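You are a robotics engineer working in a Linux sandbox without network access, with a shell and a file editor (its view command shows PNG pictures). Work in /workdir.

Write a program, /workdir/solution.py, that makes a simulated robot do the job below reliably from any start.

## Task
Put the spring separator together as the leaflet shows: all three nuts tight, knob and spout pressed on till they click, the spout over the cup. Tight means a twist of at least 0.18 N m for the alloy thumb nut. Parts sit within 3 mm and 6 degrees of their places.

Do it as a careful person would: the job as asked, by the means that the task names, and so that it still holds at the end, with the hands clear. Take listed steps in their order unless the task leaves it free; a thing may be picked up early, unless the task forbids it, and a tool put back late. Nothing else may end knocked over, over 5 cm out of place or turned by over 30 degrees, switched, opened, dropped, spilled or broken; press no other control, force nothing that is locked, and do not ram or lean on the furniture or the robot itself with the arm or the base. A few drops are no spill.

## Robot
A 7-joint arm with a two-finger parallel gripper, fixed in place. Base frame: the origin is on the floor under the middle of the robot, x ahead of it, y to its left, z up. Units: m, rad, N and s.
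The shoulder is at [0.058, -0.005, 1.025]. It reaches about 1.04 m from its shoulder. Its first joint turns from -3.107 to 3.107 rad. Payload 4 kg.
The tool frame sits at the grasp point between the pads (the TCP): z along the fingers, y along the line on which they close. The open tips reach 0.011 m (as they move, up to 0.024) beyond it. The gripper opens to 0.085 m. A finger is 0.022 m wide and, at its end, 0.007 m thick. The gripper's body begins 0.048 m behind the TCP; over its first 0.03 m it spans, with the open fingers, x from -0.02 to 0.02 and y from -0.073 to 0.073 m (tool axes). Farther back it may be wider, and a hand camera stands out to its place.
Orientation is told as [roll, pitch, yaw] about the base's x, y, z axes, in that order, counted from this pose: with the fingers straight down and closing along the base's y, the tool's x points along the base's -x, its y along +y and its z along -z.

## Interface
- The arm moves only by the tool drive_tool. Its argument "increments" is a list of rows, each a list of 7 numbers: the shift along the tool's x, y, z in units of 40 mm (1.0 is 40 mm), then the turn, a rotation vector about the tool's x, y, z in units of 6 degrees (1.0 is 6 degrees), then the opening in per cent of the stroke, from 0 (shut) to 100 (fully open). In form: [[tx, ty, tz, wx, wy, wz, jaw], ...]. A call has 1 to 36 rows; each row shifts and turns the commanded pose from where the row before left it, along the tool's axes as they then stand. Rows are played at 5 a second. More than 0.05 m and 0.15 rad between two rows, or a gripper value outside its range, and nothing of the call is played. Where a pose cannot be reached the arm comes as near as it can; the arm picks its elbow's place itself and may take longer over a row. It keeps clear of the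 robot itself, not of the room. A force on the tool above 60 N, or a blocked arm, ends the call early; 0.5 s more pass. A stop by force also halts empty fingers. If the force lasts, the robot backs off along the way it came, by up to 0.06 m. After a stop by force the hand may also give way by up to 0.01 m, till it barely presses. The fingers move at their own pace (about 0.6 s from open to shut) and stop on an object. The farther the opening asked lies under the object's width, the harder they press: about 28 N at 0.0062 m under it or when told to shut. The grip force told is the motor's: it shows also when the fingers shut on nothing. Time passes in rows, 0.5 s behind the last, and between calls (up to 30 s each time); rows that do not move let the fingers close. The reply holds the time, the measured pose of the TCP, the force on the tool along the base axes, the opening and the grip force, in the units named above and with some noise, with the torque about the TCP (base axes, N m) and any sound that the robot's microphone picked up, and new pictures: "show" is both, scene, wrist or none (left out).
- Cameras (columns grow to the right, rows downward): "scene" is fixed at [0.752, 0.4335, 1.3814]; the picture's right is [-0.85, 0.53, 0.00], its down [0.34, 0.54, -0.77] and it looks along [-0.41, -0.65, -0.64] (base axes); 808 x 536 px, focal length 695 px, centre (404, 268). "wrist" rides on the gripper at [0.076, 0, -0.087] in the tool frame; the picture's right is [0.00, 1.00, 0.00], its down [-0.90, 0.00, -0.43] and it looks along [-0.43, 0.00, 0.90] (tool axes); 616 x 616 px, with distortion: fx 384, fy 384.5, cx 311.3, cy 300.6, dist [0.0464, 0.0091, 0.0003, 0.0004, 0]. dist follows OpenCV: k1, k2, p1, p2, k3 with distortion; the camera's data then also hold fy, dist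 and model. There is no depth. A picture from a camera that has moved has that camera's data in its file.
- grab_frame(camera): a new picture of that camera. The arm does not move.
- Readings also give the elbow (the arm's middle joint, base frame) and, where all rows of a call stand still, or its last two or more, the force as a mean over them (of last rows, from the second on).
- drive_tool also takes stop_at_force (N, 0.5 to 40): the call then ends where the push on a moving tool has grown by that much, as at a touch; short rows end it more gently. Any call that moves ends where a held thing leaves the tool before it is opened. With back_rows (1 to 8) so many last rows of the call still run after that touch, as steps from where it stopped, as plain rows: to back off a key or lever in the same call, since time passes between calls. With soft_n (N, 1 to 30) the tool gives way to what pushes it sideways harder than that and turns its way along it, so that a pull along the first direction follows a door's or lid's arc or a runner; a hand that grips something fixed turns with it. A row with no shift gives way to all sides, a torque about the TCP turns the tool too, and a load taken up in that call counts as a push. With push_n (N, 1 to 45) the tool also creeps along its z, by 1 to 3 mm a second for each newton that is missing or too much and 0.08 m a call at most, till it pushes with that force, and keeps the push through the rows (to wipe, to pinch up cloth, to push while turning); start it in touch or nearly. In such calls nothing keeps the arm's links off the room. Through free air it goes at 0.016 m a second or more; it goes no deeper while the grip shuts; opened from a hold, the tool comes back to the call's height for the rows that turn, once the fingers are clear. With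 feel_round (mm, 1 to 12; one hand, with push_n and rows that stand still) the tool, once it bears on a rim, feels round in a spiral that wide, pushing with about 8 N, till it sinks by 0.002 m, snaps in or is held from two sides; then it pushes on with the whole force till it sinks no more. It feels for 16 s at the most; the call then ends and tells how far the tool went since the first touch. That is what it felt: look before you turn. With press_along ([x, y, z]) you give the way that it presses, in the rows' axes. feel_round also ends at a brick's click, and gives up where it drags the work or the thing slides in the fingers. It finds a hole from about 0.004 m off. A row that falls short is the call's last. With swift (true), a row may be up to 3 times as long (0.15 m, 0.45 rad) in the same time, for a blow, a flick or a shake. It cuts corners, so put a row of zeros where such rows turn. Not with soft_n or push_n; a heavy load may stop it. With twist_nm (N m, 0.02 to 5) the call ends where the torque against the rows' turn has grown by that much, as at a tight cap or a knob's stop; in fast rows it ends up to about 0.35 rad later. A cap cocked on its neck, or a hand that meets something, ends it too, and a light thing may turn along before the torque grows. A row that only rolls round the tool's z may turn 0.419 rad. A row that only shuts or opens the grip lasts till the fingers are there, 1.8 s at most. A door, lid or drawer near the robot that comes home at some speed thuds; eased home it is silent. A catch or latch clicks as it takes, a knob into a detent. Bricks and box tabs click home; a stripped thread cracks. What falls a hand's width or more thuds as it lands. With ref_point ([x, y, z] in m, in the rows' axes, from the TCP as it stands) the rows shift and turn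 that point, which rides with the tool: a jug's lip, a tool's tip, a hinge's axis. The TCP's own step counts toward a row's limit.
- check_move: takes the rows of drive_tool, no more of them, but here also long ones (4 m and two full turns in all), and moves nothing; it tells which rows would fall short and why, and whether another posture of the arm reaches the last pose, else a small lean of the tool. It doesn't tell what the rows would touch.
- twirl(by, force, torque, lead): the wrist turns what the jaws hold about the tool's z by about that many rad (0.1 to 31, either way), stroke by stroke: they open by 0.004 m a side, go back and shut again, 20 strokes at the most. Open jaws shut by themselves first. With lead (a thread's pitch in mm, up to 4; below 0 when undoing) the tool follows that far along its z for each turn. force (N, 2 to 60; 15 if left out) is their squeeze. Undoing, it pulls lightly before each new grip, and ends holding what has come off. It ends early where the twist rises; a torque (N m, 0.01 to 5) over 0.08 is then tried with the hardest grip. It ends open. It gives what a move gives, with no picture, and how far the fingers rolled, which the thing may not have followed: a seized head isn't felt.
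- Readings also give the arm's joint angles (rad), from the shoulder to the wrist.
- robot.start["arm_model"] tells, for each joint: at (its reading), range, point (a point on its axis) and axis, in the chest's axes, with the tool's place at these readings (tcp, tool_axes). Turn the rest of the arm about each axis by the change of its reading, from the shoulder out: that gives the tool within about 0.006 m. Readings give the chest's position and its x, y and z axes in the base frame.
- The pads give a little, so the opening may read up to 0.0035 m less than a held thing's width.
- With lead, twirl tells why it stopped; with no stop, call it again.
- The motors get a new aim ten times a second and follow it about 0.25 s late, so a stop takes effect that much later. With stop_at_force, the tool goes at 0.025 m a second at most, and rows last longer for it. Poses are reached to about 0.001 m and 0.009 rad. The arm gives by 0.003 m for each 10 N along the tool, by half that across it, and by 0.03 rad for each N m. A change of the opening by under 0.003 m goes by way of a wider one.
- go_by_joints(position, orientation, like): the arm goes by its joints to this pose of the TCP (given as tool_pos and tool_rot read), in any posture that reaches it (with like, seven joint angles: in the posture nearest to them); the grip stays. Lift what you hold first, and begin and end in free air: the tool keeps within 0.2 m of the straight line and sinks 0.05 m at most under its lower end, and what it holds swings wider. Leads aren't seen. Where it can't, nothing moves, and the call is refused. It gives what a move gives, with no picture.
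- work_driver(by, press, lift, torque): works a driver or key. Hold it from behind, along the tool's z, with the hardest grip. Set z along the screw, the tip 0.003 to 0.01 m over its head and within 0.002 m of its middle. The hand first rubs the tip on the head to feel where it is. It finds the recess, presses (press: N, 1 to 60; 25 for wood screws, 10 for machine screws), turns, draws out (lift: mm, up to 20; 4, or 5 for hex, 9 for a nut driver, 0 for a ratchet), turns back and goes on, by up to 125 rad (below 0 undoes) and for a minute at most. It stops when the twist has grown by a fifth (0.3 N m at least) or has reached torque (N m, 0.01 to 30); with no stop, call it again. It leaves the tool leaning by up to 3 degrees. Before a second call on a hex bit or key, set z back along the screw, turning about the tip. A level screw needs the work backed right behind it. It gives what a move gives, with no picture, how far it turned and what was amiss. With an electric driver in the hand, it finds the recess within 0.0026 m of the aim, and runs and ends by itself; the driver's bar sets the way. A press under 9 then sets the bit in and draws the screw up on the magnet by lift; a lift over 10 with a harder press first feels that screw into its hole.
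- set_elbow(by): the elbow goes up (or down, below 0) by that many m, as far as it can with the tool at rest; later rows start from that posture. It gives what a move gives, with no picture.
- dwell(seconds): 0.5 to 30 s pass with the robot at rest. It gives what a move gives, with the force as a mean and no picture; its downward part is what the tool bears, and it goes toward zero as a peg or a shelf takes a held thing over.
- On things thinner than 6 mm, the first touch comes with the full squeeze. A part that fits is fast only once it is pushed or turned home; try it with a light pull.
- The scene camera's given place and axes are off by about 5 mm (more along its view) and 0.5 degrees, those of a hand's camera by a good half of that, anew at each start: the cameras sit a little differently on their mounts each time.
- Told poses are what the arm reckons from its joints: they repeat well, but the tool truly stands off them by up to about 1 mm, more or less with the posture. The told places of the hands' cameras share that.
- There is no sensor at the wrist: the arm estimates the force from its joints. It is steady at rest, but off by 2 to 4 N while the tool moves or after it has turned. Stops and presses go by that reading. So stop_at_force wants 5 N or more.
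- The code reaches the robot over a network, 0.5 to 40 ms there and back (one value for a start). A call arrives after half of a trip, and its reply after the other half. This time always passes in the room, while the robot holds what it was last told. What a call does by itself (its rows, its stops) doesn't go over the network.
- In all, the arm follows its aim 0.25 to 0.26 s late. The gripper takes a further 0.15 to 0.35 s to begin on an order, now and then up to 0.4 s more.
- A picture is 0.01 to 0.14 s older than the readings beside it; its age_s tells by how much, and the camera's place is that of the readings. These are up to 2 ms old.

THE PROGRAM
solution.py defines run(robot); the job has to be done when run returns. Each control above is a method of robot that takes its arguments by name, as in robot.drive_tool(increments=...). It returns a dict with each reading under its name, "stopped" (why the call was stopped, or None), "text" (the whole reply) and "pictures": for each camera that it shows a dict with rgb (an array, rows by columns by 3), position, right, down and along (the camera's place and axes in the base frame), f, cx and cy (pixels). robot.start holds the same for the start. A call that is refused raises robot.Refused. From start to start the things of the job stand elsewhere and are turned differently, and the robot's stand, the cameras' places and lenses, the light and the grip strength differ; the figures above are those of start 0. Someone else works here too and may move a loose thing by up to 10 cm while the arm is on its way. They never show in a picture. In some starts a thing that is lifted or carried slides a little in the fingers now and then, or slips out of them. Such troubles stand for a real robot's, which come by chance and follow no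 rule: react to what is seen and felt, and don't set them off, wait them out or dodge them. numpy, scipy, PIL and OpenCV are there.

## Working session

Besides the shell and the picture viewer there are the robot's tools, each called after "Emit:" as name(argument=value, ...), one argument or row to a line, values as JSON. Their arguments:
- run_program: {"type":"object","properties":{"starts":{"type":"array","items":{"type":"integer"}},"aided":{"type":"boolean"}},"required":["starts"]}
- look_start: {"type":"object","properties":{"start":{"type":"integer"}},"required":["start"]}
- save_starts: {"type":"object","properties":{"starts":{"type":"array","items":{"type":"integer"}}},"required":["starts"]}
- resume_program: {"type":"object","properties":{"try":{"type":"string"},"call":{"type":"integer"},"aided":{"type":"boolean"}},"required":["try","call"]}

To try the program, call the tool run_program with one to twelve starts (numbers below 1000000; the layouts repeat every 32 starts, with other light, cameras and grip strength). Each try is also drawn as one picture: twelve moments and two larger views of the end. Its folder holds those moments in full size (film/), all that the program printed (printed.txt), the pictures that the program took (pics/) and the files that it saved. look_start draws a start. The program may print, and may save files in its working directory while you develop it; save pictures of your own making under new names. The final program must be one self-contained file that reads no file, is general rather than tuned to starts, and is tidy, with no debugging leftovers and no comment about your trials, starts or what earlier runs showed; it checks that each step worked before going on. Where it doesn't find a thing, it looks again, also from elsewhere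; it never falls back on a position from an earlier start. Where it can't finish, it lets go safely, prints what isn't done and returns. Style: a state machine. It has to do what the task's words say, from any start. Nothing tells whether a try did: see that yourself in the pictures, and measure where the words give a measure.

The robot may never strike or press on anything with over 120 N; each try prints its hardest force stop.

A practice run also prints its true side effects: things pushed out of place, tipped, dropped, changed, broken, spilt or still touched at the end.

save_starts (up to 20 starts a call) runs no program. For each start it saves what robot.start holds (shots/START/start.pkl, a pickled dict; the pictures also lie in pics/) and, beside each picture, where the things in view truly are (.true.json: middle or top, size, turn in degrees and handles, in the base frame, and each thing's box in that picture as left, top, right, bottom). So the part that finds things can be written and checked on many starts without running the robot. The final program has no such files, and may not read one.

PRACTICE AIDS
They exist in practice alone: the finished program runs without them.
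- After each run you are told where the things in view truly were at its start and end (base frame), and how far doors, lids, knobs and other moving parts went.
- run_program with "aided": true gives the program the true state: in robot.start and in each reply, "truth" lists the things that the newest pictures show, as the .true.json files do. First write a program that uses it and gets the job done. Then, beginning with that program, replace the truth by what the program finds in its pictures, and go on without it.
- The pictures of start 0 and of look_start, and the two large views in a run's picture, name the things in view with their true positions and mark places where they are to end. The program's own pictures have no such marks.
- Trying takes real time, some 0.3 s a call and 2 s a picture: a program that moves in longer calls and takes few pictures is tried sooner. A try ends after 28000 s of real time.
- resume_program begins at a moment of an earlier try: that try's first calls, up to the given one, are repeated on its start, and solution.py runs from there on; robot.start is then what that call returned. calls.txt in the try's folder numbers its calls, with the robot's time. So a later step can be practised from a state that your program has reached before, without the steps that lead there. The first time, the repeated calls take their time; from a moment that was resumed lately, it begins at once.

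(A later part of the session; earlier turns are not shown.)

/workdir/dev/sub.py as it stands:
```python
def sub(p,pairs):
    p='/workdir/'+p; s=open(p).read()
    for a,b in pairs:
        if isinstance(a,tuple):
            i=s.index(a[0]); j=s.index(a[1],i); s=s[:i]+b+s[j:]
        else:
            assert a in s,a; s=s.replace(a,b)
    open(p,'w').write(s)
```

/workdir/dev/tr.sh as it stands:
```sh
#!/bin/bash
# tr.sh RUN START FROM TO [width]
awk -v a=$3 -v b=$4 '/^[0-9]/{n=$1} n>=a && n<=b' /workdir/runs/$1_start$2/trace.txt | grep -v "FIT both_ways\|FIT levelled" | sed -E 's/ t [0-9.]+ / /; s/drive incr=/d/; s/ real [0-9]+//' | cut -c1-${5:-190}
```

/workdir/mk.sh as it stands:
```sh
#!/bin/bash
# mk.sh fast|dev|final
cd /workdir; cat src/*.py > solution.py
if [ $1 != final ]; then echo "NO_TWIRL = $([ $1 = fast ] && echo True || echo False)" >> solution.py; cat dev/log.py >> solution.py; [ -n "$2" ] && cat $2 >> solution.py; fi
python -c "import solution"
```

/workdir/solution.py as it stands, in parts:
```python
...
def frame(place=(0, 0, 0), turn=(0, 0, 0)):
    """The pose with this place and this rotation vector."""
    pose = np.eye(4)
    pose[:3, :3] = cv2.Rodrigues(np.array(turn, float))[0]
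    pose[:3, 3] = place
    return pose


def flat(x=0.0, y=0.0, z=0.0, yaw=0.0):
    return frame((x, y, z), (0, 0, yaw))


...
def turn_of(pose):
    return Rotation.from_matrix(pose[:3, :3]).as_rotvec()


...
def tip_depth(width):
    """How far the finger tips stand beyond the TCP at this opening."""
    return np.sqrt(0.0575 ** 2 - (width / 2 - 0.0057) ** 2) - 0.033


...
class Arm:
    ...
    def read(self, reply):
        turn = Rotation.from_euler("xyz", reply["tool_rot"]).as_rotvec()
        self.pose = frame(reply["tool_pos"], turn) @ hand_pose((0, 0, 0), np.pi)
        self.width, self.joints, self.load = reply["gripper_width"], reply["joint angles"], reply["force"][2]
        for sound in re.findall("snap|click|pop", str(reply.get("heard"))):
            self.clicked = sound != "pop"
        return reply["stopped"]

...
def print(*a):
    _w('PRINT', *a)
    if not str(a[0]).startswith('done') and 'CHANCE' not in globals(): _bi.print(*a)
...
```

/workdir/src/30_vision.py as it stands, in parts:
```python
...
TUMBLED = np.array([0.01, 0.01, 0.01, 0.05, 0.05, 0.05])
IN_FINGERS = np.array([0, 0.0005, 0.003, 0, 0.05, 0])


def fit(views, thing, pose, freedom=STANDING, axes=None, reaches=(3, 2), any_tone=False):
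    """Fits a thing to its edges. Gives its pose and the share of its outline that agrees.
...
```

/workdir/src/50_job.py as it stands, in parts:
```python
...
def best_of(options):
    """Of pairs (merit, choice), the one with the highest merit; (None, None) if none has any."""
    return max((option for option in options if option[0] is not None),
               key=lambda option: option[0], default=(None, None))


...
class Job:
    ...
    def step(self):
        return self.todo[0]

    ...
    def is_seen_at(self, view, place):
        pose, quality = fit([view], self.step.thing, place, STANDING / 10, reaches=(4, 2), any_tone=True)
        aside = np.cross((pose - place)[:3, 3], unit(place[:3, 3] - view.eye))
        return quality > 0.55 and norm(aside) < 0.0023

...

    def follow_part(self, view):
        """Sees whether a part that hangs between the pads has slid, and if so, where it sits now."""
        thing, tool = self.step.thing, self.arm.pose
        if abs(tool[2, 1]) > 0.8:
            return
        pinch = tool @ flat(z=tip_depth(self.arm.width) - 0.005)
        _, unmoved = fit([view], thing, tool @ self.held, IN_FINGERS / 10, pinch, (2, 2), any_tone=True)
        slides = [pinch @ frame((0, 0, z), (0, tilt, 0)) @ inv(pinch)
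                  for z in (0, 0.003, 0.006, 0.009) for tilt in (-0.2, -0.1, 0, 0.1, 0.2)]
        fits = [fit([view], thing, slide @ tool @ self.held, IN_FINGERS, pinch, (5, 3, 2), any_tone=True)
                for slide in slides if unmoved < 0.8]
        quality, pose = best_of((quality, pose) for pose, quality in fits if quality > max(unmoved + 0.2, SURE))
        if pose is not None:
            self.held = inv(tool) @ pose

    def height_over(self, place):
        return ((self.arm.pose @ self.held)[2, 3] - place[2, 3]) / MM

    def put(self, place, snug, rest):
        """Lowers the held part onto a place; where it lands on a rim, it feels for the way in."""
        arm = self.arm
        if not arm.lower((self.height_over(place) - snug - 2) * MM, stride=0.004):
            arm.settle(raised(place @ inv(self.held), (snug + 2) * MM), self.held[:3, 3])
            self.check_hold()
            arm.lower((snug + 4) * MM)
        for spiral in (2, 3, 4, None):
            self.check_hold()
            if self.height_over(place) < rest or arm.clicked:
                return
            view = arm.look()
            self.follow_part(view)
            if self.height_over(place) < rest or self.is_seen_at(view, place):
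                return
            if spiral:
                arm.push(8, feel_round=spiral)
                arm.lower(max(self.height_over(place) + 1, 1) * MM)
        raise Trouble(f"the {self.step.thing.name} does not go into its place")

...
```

```bash
cd /workdir && dev/tr.sh 022 79 408 424 200; dev/tr.sh 022 73 150 162 200
```

```text
408 d3 [0.7003, 0.1902, 0.9471] [-0.009, -0.007, -2.873] F [1.7, -0.2, 3.1] w 0.0556 28 q [0.3, -0.1, 0.1, -0.0] <[ 1.1 -0.3 33.1] tilt 0>  
== insert funnel in the cover call 408
409 d2 stop=6 [0.7, 0.1902, 0.9405] [-0.009, -0.009, -2.873] F [-1.3, 0.3, 1.1] w 0.0556 28 q [0.3, -0.1, 0.1, -0.0] <[ 1.5 -0.2 32.5] tilt 0>  
410 d1 [0.7006, 0.1896, 0.9408] [0.002, -0.007, -2.871] F [-0.3, 0.6, -0.4] w 0.0556 28 q [0.3, -0.1, 0.1, -0.1] <[ 0.7 -0.3 32.8] tilt 1>  
411 d1 [0.7005, 0.1896, 0.9422] [0.0, -0.007, -2.872] F [0.2, -0.3, -1.4] w 0.0556 28 q [0.3, -0.1, 0.1, -0.1] <[ 0.8 -0.3 33.2] tilt 1>  
412 d1 [0.7011, 0.19, 0.9408] [-0.009, 0.002, -2.873] F [0.3, -1.2, -2.4] w 0.0556 27 q [0.2, -0.1, 0.1, -0.1] <[ 1.1 -0.4 32.8] tilt 1>  
413 d1 [0.7008, 0.19, 0.9408] [0.002, -0.007, -2.871] F [0.0, 0.9, -1.4] w 0.0556 28 q [0.3, -0.1, 0.1, -0.1] <[ 1.4  0.3 32.8] tilt 1>  
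414 d10 stop=6 [0.7008, 0.1898, 0.9378] [0.0, -0.007, -2.873] F [0.3, -2.5, 0.4] w 0.0556 28 q [0.3, -0.1, 0.1, -0.1] <[ 1.4  0.1 32.8] tilt 1> stopped in row 4: TOUCH 
415 LOOK 81 [0.702, 0.19, 0.905] yaw 98.0 tilt 1 z [0.879, 0.93] in tool [ 1.4  0.1 32.8]
   FIT follow_part funnel q 0.98 d(tool) [-0.6   0.33  0.49] deg [ 0.   -0.69  0.  ]
   FIT is_seen_at funnel q 0.27 d(tool) [-1.08  0.39  0.01] deg [-0.  0. -0.]
416 d6 push=8 feel=2 [0.6997, 0.1901, 0.9232] [-0.005, 0.002, -2.899] F [-0.8, -1.9, 9.3] w 0.0556 28 q [0.3, -0.1, 0.1, -0.1] <[ 0.2  0.3 33.2] tilt 0>  {'the tool went since the first touch': [-0.00
417 d2 [0.7, 0.1904, 0.9233] [-0.005, -0.002, -2.876] F [-0.2, -3.0, 4.5] w 0.0556 28 q [0.3, -0.1, 0.1, -0.1] <[ 1.2 -0.1 33.3] tilt 0>  
418 d2 [0.7001, 0.1905, 0.9233] [-0.005, -0.004, -2.876] F [0.5, -4.5, 4.2] w 0.0556 27 q [0.3, -0.1, 0.1, -0.1] <[ 1.1 -0.1 33.3] tilt 0>  
419 d2 [0.7001, 0.1905, 0.9233] [-0.004, -0.004, -2.876] F [0.5, -4.8, 2.4] w 0.0556 28 q [0.3, -0.1, 0.1, -0.1] <[ 1.1 -0.1 33.3] tilt 0>  
420 d1 stop=6 [0.7001, 0.1905, 0.9233] [-0.004, -0.004, -2.876] F [0.3, -1.2, 3.1] w 0.0556 28 q [0.3, -0.1, 0.1, -0.1] <[ 1.1 -0.1 33.3] tilt 0>  
   OVER SEAT 0.1 False
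== release funnel in the cover call 420
421 d2 [0.6991, 0.1917, 0.9207] [-0.004, -0.004, -2.876] F [-0.5, 1.5, 0.9] w 0.0676 0 q [0.3, -0.1, 0.1, -0.1]   
422 d5 [0.6991, 0.1916, 0.9506] [-0.004, -0.004, -2.876] F [0.5, 0.9, 1.3] w 0.0676 0 q [0.3, -0.1, 0.1, -0.1]   
== inspect funnel in the cover call 422
423 d3 [0.6996, 0.1908, 0.9919] [-0.004, -0.002, -2.876] F [0.7, 2.7, 0.6] w 0.0676 0 q [0.3, -0.1, 0.1, -0.0]   
424 LOOK 82 [0.701, 0.191, 0.89] yaw 97.0 tilt 0 z [0.865, 0.915] in tool [  1.6   0.6 101.9]
   FIT is_seen_at funnel q 1.00 d(tool) [-0.18 -0.35  0.  ] deg [-0. -0. -0.]
PRINT done: funnel in the cover
== withdraw  call 424
150 d1 [0.6508, 0.291, 0.9105] [0.011, 0.002, -3.136] F [0.2, -0.3, -0.6] w 0.032 34 q [0.5, 0.0, -0.0, -0.4] <[-15.8  -0.3  20.5] tilt 0>  
151 d1 [0.6514, 0.2906, 0.9106] [0.0, -0.005, -3.136] F [0.3, -0.2, 0.0] w 0.032 34 q [0.5, 0.0, -0.0, -0.4] <[-16.3   0.5  20.7] tilt 0>  
152 d1 [0.651, 0.2906, 0.911] [0.002, 0.005, 3.138] F [0.0, -0.7, -0.5] w 0.032 34 q [0.5, 0.0, -0.0, -0.5] <[-16.1   0.6  20.9] tilt 0>  
153 d12 stop=6 [0.6516, 0.29, 0.8934] [-0.002, 0.002, 3.14] F [0.1, 0.4, -1.7] w 0.032 34 q [0.5, 0.0, -0.0, -0.4] <[-15.6   0.1  20.4] tilt 0> stopped in row 12: TOUCH 
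154 LOOK 28 [0.636, 0.29, 0.873] yaw -90.0 tilt 0 z [0.86, 0.886] in tool [-15.6   0.1  20.4]
   FIT follow_part cover q 0.78 d(tool) [-0.15  0.18 -0.21] deg [-0.   -0.62  0.  ]
   FIT is_seen_at cover q 0.27 d(tool) [-1.07  0.18 -0.  ] deg [ 0.   -0.   -0.05]
155 d6 push=8 feel=2 [0.6507, 0.2914, 0.8887] [0.004, 0.016, 3.14] F [8.6, -5.1, 5.6] w 0.032 33 q [0.5, 0.0, -0.0, -0.5] <[-16.    0.3  19.4] tilt 0>  {'the tool went since the first touch': [-0.001,
156 d2 [0.6506, 0.2914, 0.8887] [0.005, 0.017, 3.138] F [9.8, -5.8, 3.0] w 0.032 34 q [0.5, 0.0, -0.0, -0.5] <[-16.9   0.4  19.4] tilt 0>  
157 d1 stop=6 [0.6506, 0.2914, 0.8887] [0.005, 0.017, 3.138] F [8.5, -5.3, 5.2] w 0.032 34 q [0.5, 0.0, -0.0, -0.5] <[-16.9   0.4  19.4] tilt 0>  
   OVER SEAT -1.2 False
== release cover on the posts call 157
158 d2 [0.6506, 0.2914, 0.8887] [0.004, 0.017, 3.138] F [-0.4, -0.1, 0.0] w 0.0432 0 q [0.5, 0.0, -0.0, -0.5]   
159 d5 [0.6435, 0.2984, 0.9134] [0.002, 0.002, 3.138] F [-0.8, 1.2, -0.1] w 0.0432 0 q [0.5, 0.0, -0.0, -0.5]   
== inspect cover on the posts call 159
160 d3 [0.6445, 0.2964, 0.9559] [0.007, -0.014, 3.14] F [-1.0, 0.6, 1.0] w 0.0601 0 q [0.5, 0.0, -0.0, -0.5]   
161 d3 [0.6443, 0.2964, 0.9554] [0.007, -0.016, 3.14] F [-1.4, 0.8, 1.0] w 0.0601 0 q [0.5, 0.0, -0.0, -0.5]   
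162 d2 [0.6515, 0.2912, 0.9595] [0.0, 0.003, 3.14] F [-1.2, 1.4, 1.1] w 0.0601 0 q [0.5, 0.0, -0.0, -0.4]   
```

```bash
cd /workdir && cat > /tmp/e.py <<'EOF'
exec(open('dev/sub.py').read())
sub('src/30_vision.py', [("""IN_FINGERS = np.array([0, 0.0005, 0.003, 0, 0.05, 0])
""", """PINCHED = np.array([0, 0.00005, 0.0003, 0, 0.005, 0])
SLIDING = np.array([0, 0.0005, 0.003, 0, 0.005, 0])
""")])
s=open('src/50_job.py').read()
a=s.index("    def follow_part(self, view):"); b=s.index("    def height_over(self, place):")
s=s[:a]+'''    def follow_part(self, view):
        """Sees whether a part that hangs between the pads has slid, and if so, where it sits now.
        Gives the share of its outline that agrees."""
        thing, tool = self.step.thing, self.arm.pose
        if abs(tool[2, 1]) > 0.8:
            return 0.0
        part, pinch = tool @ self.held, tool @ flat(z=tip_depth(self.arm.width) - 0.005)
        _, unmoved = fit([view], thing, part, PINCHED, pinch, (2, 2), any_tone=True)
        if unmoved > 0.8:
            return unmoved
        slides = [pinch @ frame((0, 0, z), (0, tilt, 0)) @ inv(pinch) @ part
                  for z in np.arange(-2, 4) * 0.003 for tilt in np.arange(-2, 3) * 0.07]
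        fits = [fit([view], thing, slide, SLIDING, pinch, (5, 3, 2), any_tone=True) for slide in slides]
        quality, pose = best_of((agreed - 1.5 * norm(turn_of(pose @ inv(part))), pose) for pose, agreed in fits)
        if quality < max(unmoved + 0.15, 0.6):
            return unmoved
        self.held = inv(tool) @ pose
        return quality

'''+s[b:]
open('src/50_job.py','w').write(s)
sub('src/50_job.py', [("""            self.follow_part(view)
            if self.height_over(place) < rest or self.is_seen_at(view, place):
""", """            unsure = self.follow_part(view) < 0.8
            if self.height_over(place) < rest or (unsure and self.is_seen_at(view, place)):
""")])
EOF
python /tmp/e.py && ./mk.sh final && awk 'length>108{print FILENAME":"FNR": "length}' src/*.py; cat > dev/unused.py <<'EOF'
import ast,re,collections
s=open('/workdir/solution.py').read(); t=ast.parse(s)
words=collections.Counter(re.findall(r'\w+',re.sub(r'(?s)""".*?"""','',s)))
for n in ast.walk(t):
    names=[]
    if isinstance(n,(ast.FunctionDef,ast.ClassDef)): names=[n.name]
    if isinstance(n,ast.alias): names=[n.asname or n.name]
    if isinstance(n,ast.Name) and isinstance(n.ctx,ast.Store): names=[n.id]
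    if isinstance(n,ast.Attribute) and isinstance(n.ctx,ast.Store): names=[n.attr]
    for x in names:
        if words[x]<2 and x.upper() not in words: print('unused',x,getattr(n,'lineno',''))
    if isinstance(n,ast.FunctionDef):
        loads={m.id for m in ast.walk(n) if isinstance(m,ast.Name) and isinstance(m.ctx,ast.Load)}
        for x in [a.arg for a in n.args.args]+[m.id for m in ast.walk(n) if isinstance(m,ast.Name) and isinstance(m.ctx,ast.Store)]:
            if x not in loads and x not in('_',): print('unused local',n.name,x)
EOF
python dev/unused.py; wc solution.py; sed -n 435,442p src/50_job.py
```

```text
src/20_shapes.py:189: 116
src/20_shapes.py:233: 113
src/40_arm.py:25: 109
src/50_job.py:63: 111
src/50_job.py:86: 109
src/50_job.py:305: 110
src/50_job.py:381: 119
src/50_job.py:398: 109
src/50_job.py:431: 111
src/50_job.py:437: 114
src/50_job.py:456: 112
src/50_job.py:550: 114
unused local outline self
unused local look_for_base self
 1661  9532 77255 solution.py
            arm.move(pose) if views else self.travel(pose)
            views.append(arm.look())
        others = self.places_of(thing) + [step.seat_on(self.base) for step in self.mounted if step.thing is thing]
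        for pose, quality in find_fallen(views, fallen, self.supports(spot)):
            if all(norm(fallen.middle(pose) - fallen.middle(other)) > 0.014 for other in others):
                return levelled(views, fallen, pose, quality), quality
        return None, 0.0
```

```bash
cd /workdir && awk 'length>100{print FILENAME":"FNR": "$0}' src/*.py | sed 's/src\///' | cut -c1-150
```

```text
10_geometry.py:75:     return [frame(part * shift) @ turned(a, part * turn) for part in np.arange(1, count + 1) / count]
10_geometry.py:138:     along = np.clip((FOREARM ** 2 + wrist @ wrist - UPPER_ARM ** 2) / (2 * FOREARM * norm(wrist)), -1, 1)
10_geometry.py:202:     near = obstacles[(obstacles[:, 2] > lowest) & (norm(obstacles[:, :2] - middle[:2], axis=1) < 0.2)]
10_geometry.py:217:     return room - 0.0005 * twist ** 2 - 0.1 * max(norm(lean) - 0.7, 0) ** 2 if room > least else None
20_shapes.py:129:      edge(rectangle(-11.4, 11.4, 11.4, 20, 10), LIGHT), edge(rectangle(4.7, -4.7, 4.7, 20, 5), LIGHT)],
20_shapes.py:163:     rectangle(-95, 25, 20, 50), [tube(SPOUT_LINE, COOL, 9), edge(ring(10.5, 20, count=24), COOL, NEAR)],
20_shapes.py:187:         self.body = np.vstack([ring(radius, z, count=12)[:, :3] for radius, z in section] or thing.body)
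20_shapes.py:189:         self.lies, self.rests = ([self.resting(frame(turn=np.radians(turn))) for turn in ((0, 0, 0), *turns, *more)]
20_shapes.py:199:         """The pose, shifted so that the thing lies on the level 0 with its middle over the origin."""
20_shapes.py:215:         rays = rows[:, None, :3] / MM + unit(eye - rows[:, None, :3]) * np.arange(1, 16 * spacing)[:, None]
20_shapes.py:216:         wall = cv2.fillPoly(np.zeros((330, 150), np.uint8), [np.int32(np.multiply(self.section, 5))], 1)
20_shapes.py:233:                    [(7, 6), (10, 6), (10, 22), (13.5, 22), (28, 46), (28, 56), (25.3, 56), (25.3, 46), (7, 22)]),
30_vision.py:8:     return cv2.remap(image, spots, None, cv2.INTER_LINEAR).reshape(pixels.shape[:-1] + image.shape[2:])
30_vision.py:110:         return np.sum((self.view.project(apply(pose, self.points)) - self.pixels) * self.across, axis=1)
30_vision.py:119:     return np.sum(np.abs(misfits(matches, pose)) < 1.2) / max(sum(match.visible for match in matches), 30)
30_vision.py:125:                          np.zeros(len(spreads)), x_scale=MM, loss="soft_l1", f_scale=0.3, max_nfev=25).x
30_vision.py:175:     return np.dstack([*np.meshgrid(middle[0] + ticks, middle[1] + ticks), np.full((len(ticks),) * 2, z)])
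30_vision.py:198:     scores = np.array([mean_on(own, thing.skin, yaw) ** 2 * mean_on(1 + table - own, thing.around, yaw)
30_vision.py:233:         return (0.5 - sighting[1]) * sum(len(view.outline(fallen, sighting[0])) for view in views) ** 0.5
30_vision.py:240:         inner = np.array([fallen.points(turn) * (0.7, 0.7, 1) for turn in turns]) + supports[:, None, None]
40_arm.py:25:         self.width, self.joints, self.load = reply["gripper_width"], reply["joint angles"], reply["force"][2]
40_arm.py:98:             miss, twist = apply(self.pose, point) - apply(goal, point), turn_of(self.pose @ inv(goal))
40_arm.py:115:         """Goes down to a goal, and once more after a touch on the way. Tells whether it is there."""
50_job.py:63:         """The ways to take the part as it stands, the handiest first: (cost, lean, tool pose in its frame)."""
50_job.py:68:                 tips = hand_pose(np.array(self.pinch) * MM + 0.011 * abs(np.sin(lean)) * UP, heading)
50_job.py:69:                 ways.append((cost, abs(lean), self.behind(tips @ frame((slide, 0, 0), (0, lean, 0)))))
50_job.py:71:                 x, depth, swivels = (-0.03, 0.016, [0]) if abs(lean) < 0.75 else (-0.037, 0.004, SWIVELS)
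50_job.py:78:         """The ways to take the part just to put it down again, also from below: (cost, tool pose)."""
50_job.py:82:         for (rank, waist), lean, slide in product(enumerate(waists), leans, np.arange(-3, 4) * 0.003):
50_job.py:86:             for x, heading, roll, swivel in product((-0.037, -0.027, -0.047), self.headings, leans, SWIVELS):
50_job.py:102:             fall, lean = max(hang(tool, self.width * MM) - tool[2, 3] + 0.0015, 0), np.pi - tilt_of(tool)
50_job.py:124:     Step("spout in the cover", SPOUT, (-23, 0, 115), 12, 12, 5, (-6, 0, 33), 18, State.PRESS, BOTH_WAYS),
50_job.py:140:     return (hand_pose((x, 0, 0.051), heading) @ frame(turn=(roll, 0, 0)) @ frame(turn=(0, swivel, 0))
50_job.py:155:     """The level of the highest of the points that lie within this radius of a spot, or the table's."""
50_job.py:207:         things = [(BASE, self.base)] + [(step.thing, step.seat_on(self.base)) for step in self.mounted]
50_job.py:242:                                           for spout in self.places_of(SPOUT) for x in (0, -0.036, -0.072)))
50_job.py:250:                          for sighting in find(view, kind, view.on_level(view.lens[:2, 2], TABLE), span)]
50_job.py:255:                 if len(poses) < self.wanted(kind) and all(gap(pose, other) > 0.02 for other in poses):
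50_job.py:269:         own, table = seen_from_above([view.without(known, frame()) for view in self.overview], thing, grid)
50_job.py:288:         return best_of((quality, pose) for view in views for pose, quality in find(view, BASE, near, span)
50_job.py:294:         """Of the alike ways for the part to stand at a place, the best for a grasp, with its merit."""
50_job.py:296:         return best_of((merit(pose @ grasp, self.step.opening, obstacles, least), pose) for pose in poses)
50_job.py:299:         """The best tool pose to take the part so that the hand has room at its seat too, or None."""
50_job.py:305:                 there = None if here is None else self.best_turn(step.seat_on(self.base), grasp, obstacles)[0]
50_job.py:311:         """The best tool pose to take the part from an awkward spot or to turn it upright, or None."""
50_job.py:338:         spots = apply(self.base, corners(np.arange(-0.3, 0.15, 0.02), np.arange(-0.44, 0.4, 0.02), [0]))
50_job.py:339:         room = np.array([norm(obstacles[:, :2] - spot[:2], axis=1).min() for spot in spots]) - radius
50_job.py:341:         yaws = yaw_of(self.base) + TURN_STEP * (np.arange(-8, 9) if step.thing is COVER else np.arange(24))
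50_job.py:381:         plain = hand_pose(SHOULDER + 0.5 * unit((high[:3, 3] - SHOULDER) * (1, 1, 0)) + 0.1 * UP, bearing(high[:3, 3]))
50_job.py:398:         return self.arm.jaw == 0 and abs(self.arm.width / MM - self.step.width) < min(4, self.step.width / 2)
50_job.py:406:         eye, middle = (self.arm.pose @ self.arm.mount)[:3, 3], self.step.thing.points(part).mean(axis=0)
50_job.py:408:         return any(top_near(obstacles, point, 0.012) > point[2] for point in np.linspace(middle, eye, 14))
50_job.py:411:         pose, quality = fit([view], self.step.thing, place, STANDING / 10, reaches=(4, 2), any_tone=True)
50_job.py:421:         for goal in (first, hand_pose(spot + 0.12 * UP, bearing(spot) + twist - np.copysign(0.8, twist))):
50_job.py:422:             self.travel(goal) if goal is not first or gap(goal, arm.pose) > 0.045 else arm.move(goal)
50_job.py:431:         over = (*spot[:2], max(TABLE + 0.1 + 0.8 * thing.radius, top_near(self.obstacles(), spot, 0.1) + 0.06))
50_job.py:437:         others = self.places_of(thing) + [step.seat_on(self.base) for step in self.mounted if step.thing is thing]
50_job.py:455:         fits = [fit([view], thing, slide, SLIDING, pinch, (5, 3, 2), any_tone=True) for slide in slides]
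50_job.py:456:         quality, pose = best_of((agreed - 1.5 * norm(turn_of(pose @ inv(part))), pose) for pose, agreed in fits)
50_job.py:493:             arm.follow([hand_pose(middle, yaw_of(arm.pose) + turn) for turn in np.linspace(0, off_end, 8)])
50_job.py:511:         around = [np.array([0.58 * np.cos(a), 0.58 * np.sin(a), TABLE]) for a in (0, 0.7, -0.7, 1.4, -1.4)]
50_job.py:544:         base, mount, quality = calibrate(plain, tools, self.base if rough is None else rough, arm.mount)
50_job.py:548:         if not self.mounted or norm(BASE.points(base) - BASE.points(self.base), axis=1).mean() > 0.0007:
50_job.py:550:                 self.seat, self.seat_pose = (base @ inv(self.base) @ pose for pose in (self.seat, self.seat_pose))
50_job.py:604:         if gap(part, self.step.seat_on(self.base)) < 0.002 and part[2, 3] < TABLE + self.step.settled:
50_job.py:655:         _, self.seat = self.best_turn(step.seat_on(self.base), inv(self.held), self.obstacles(), -0.002)
```

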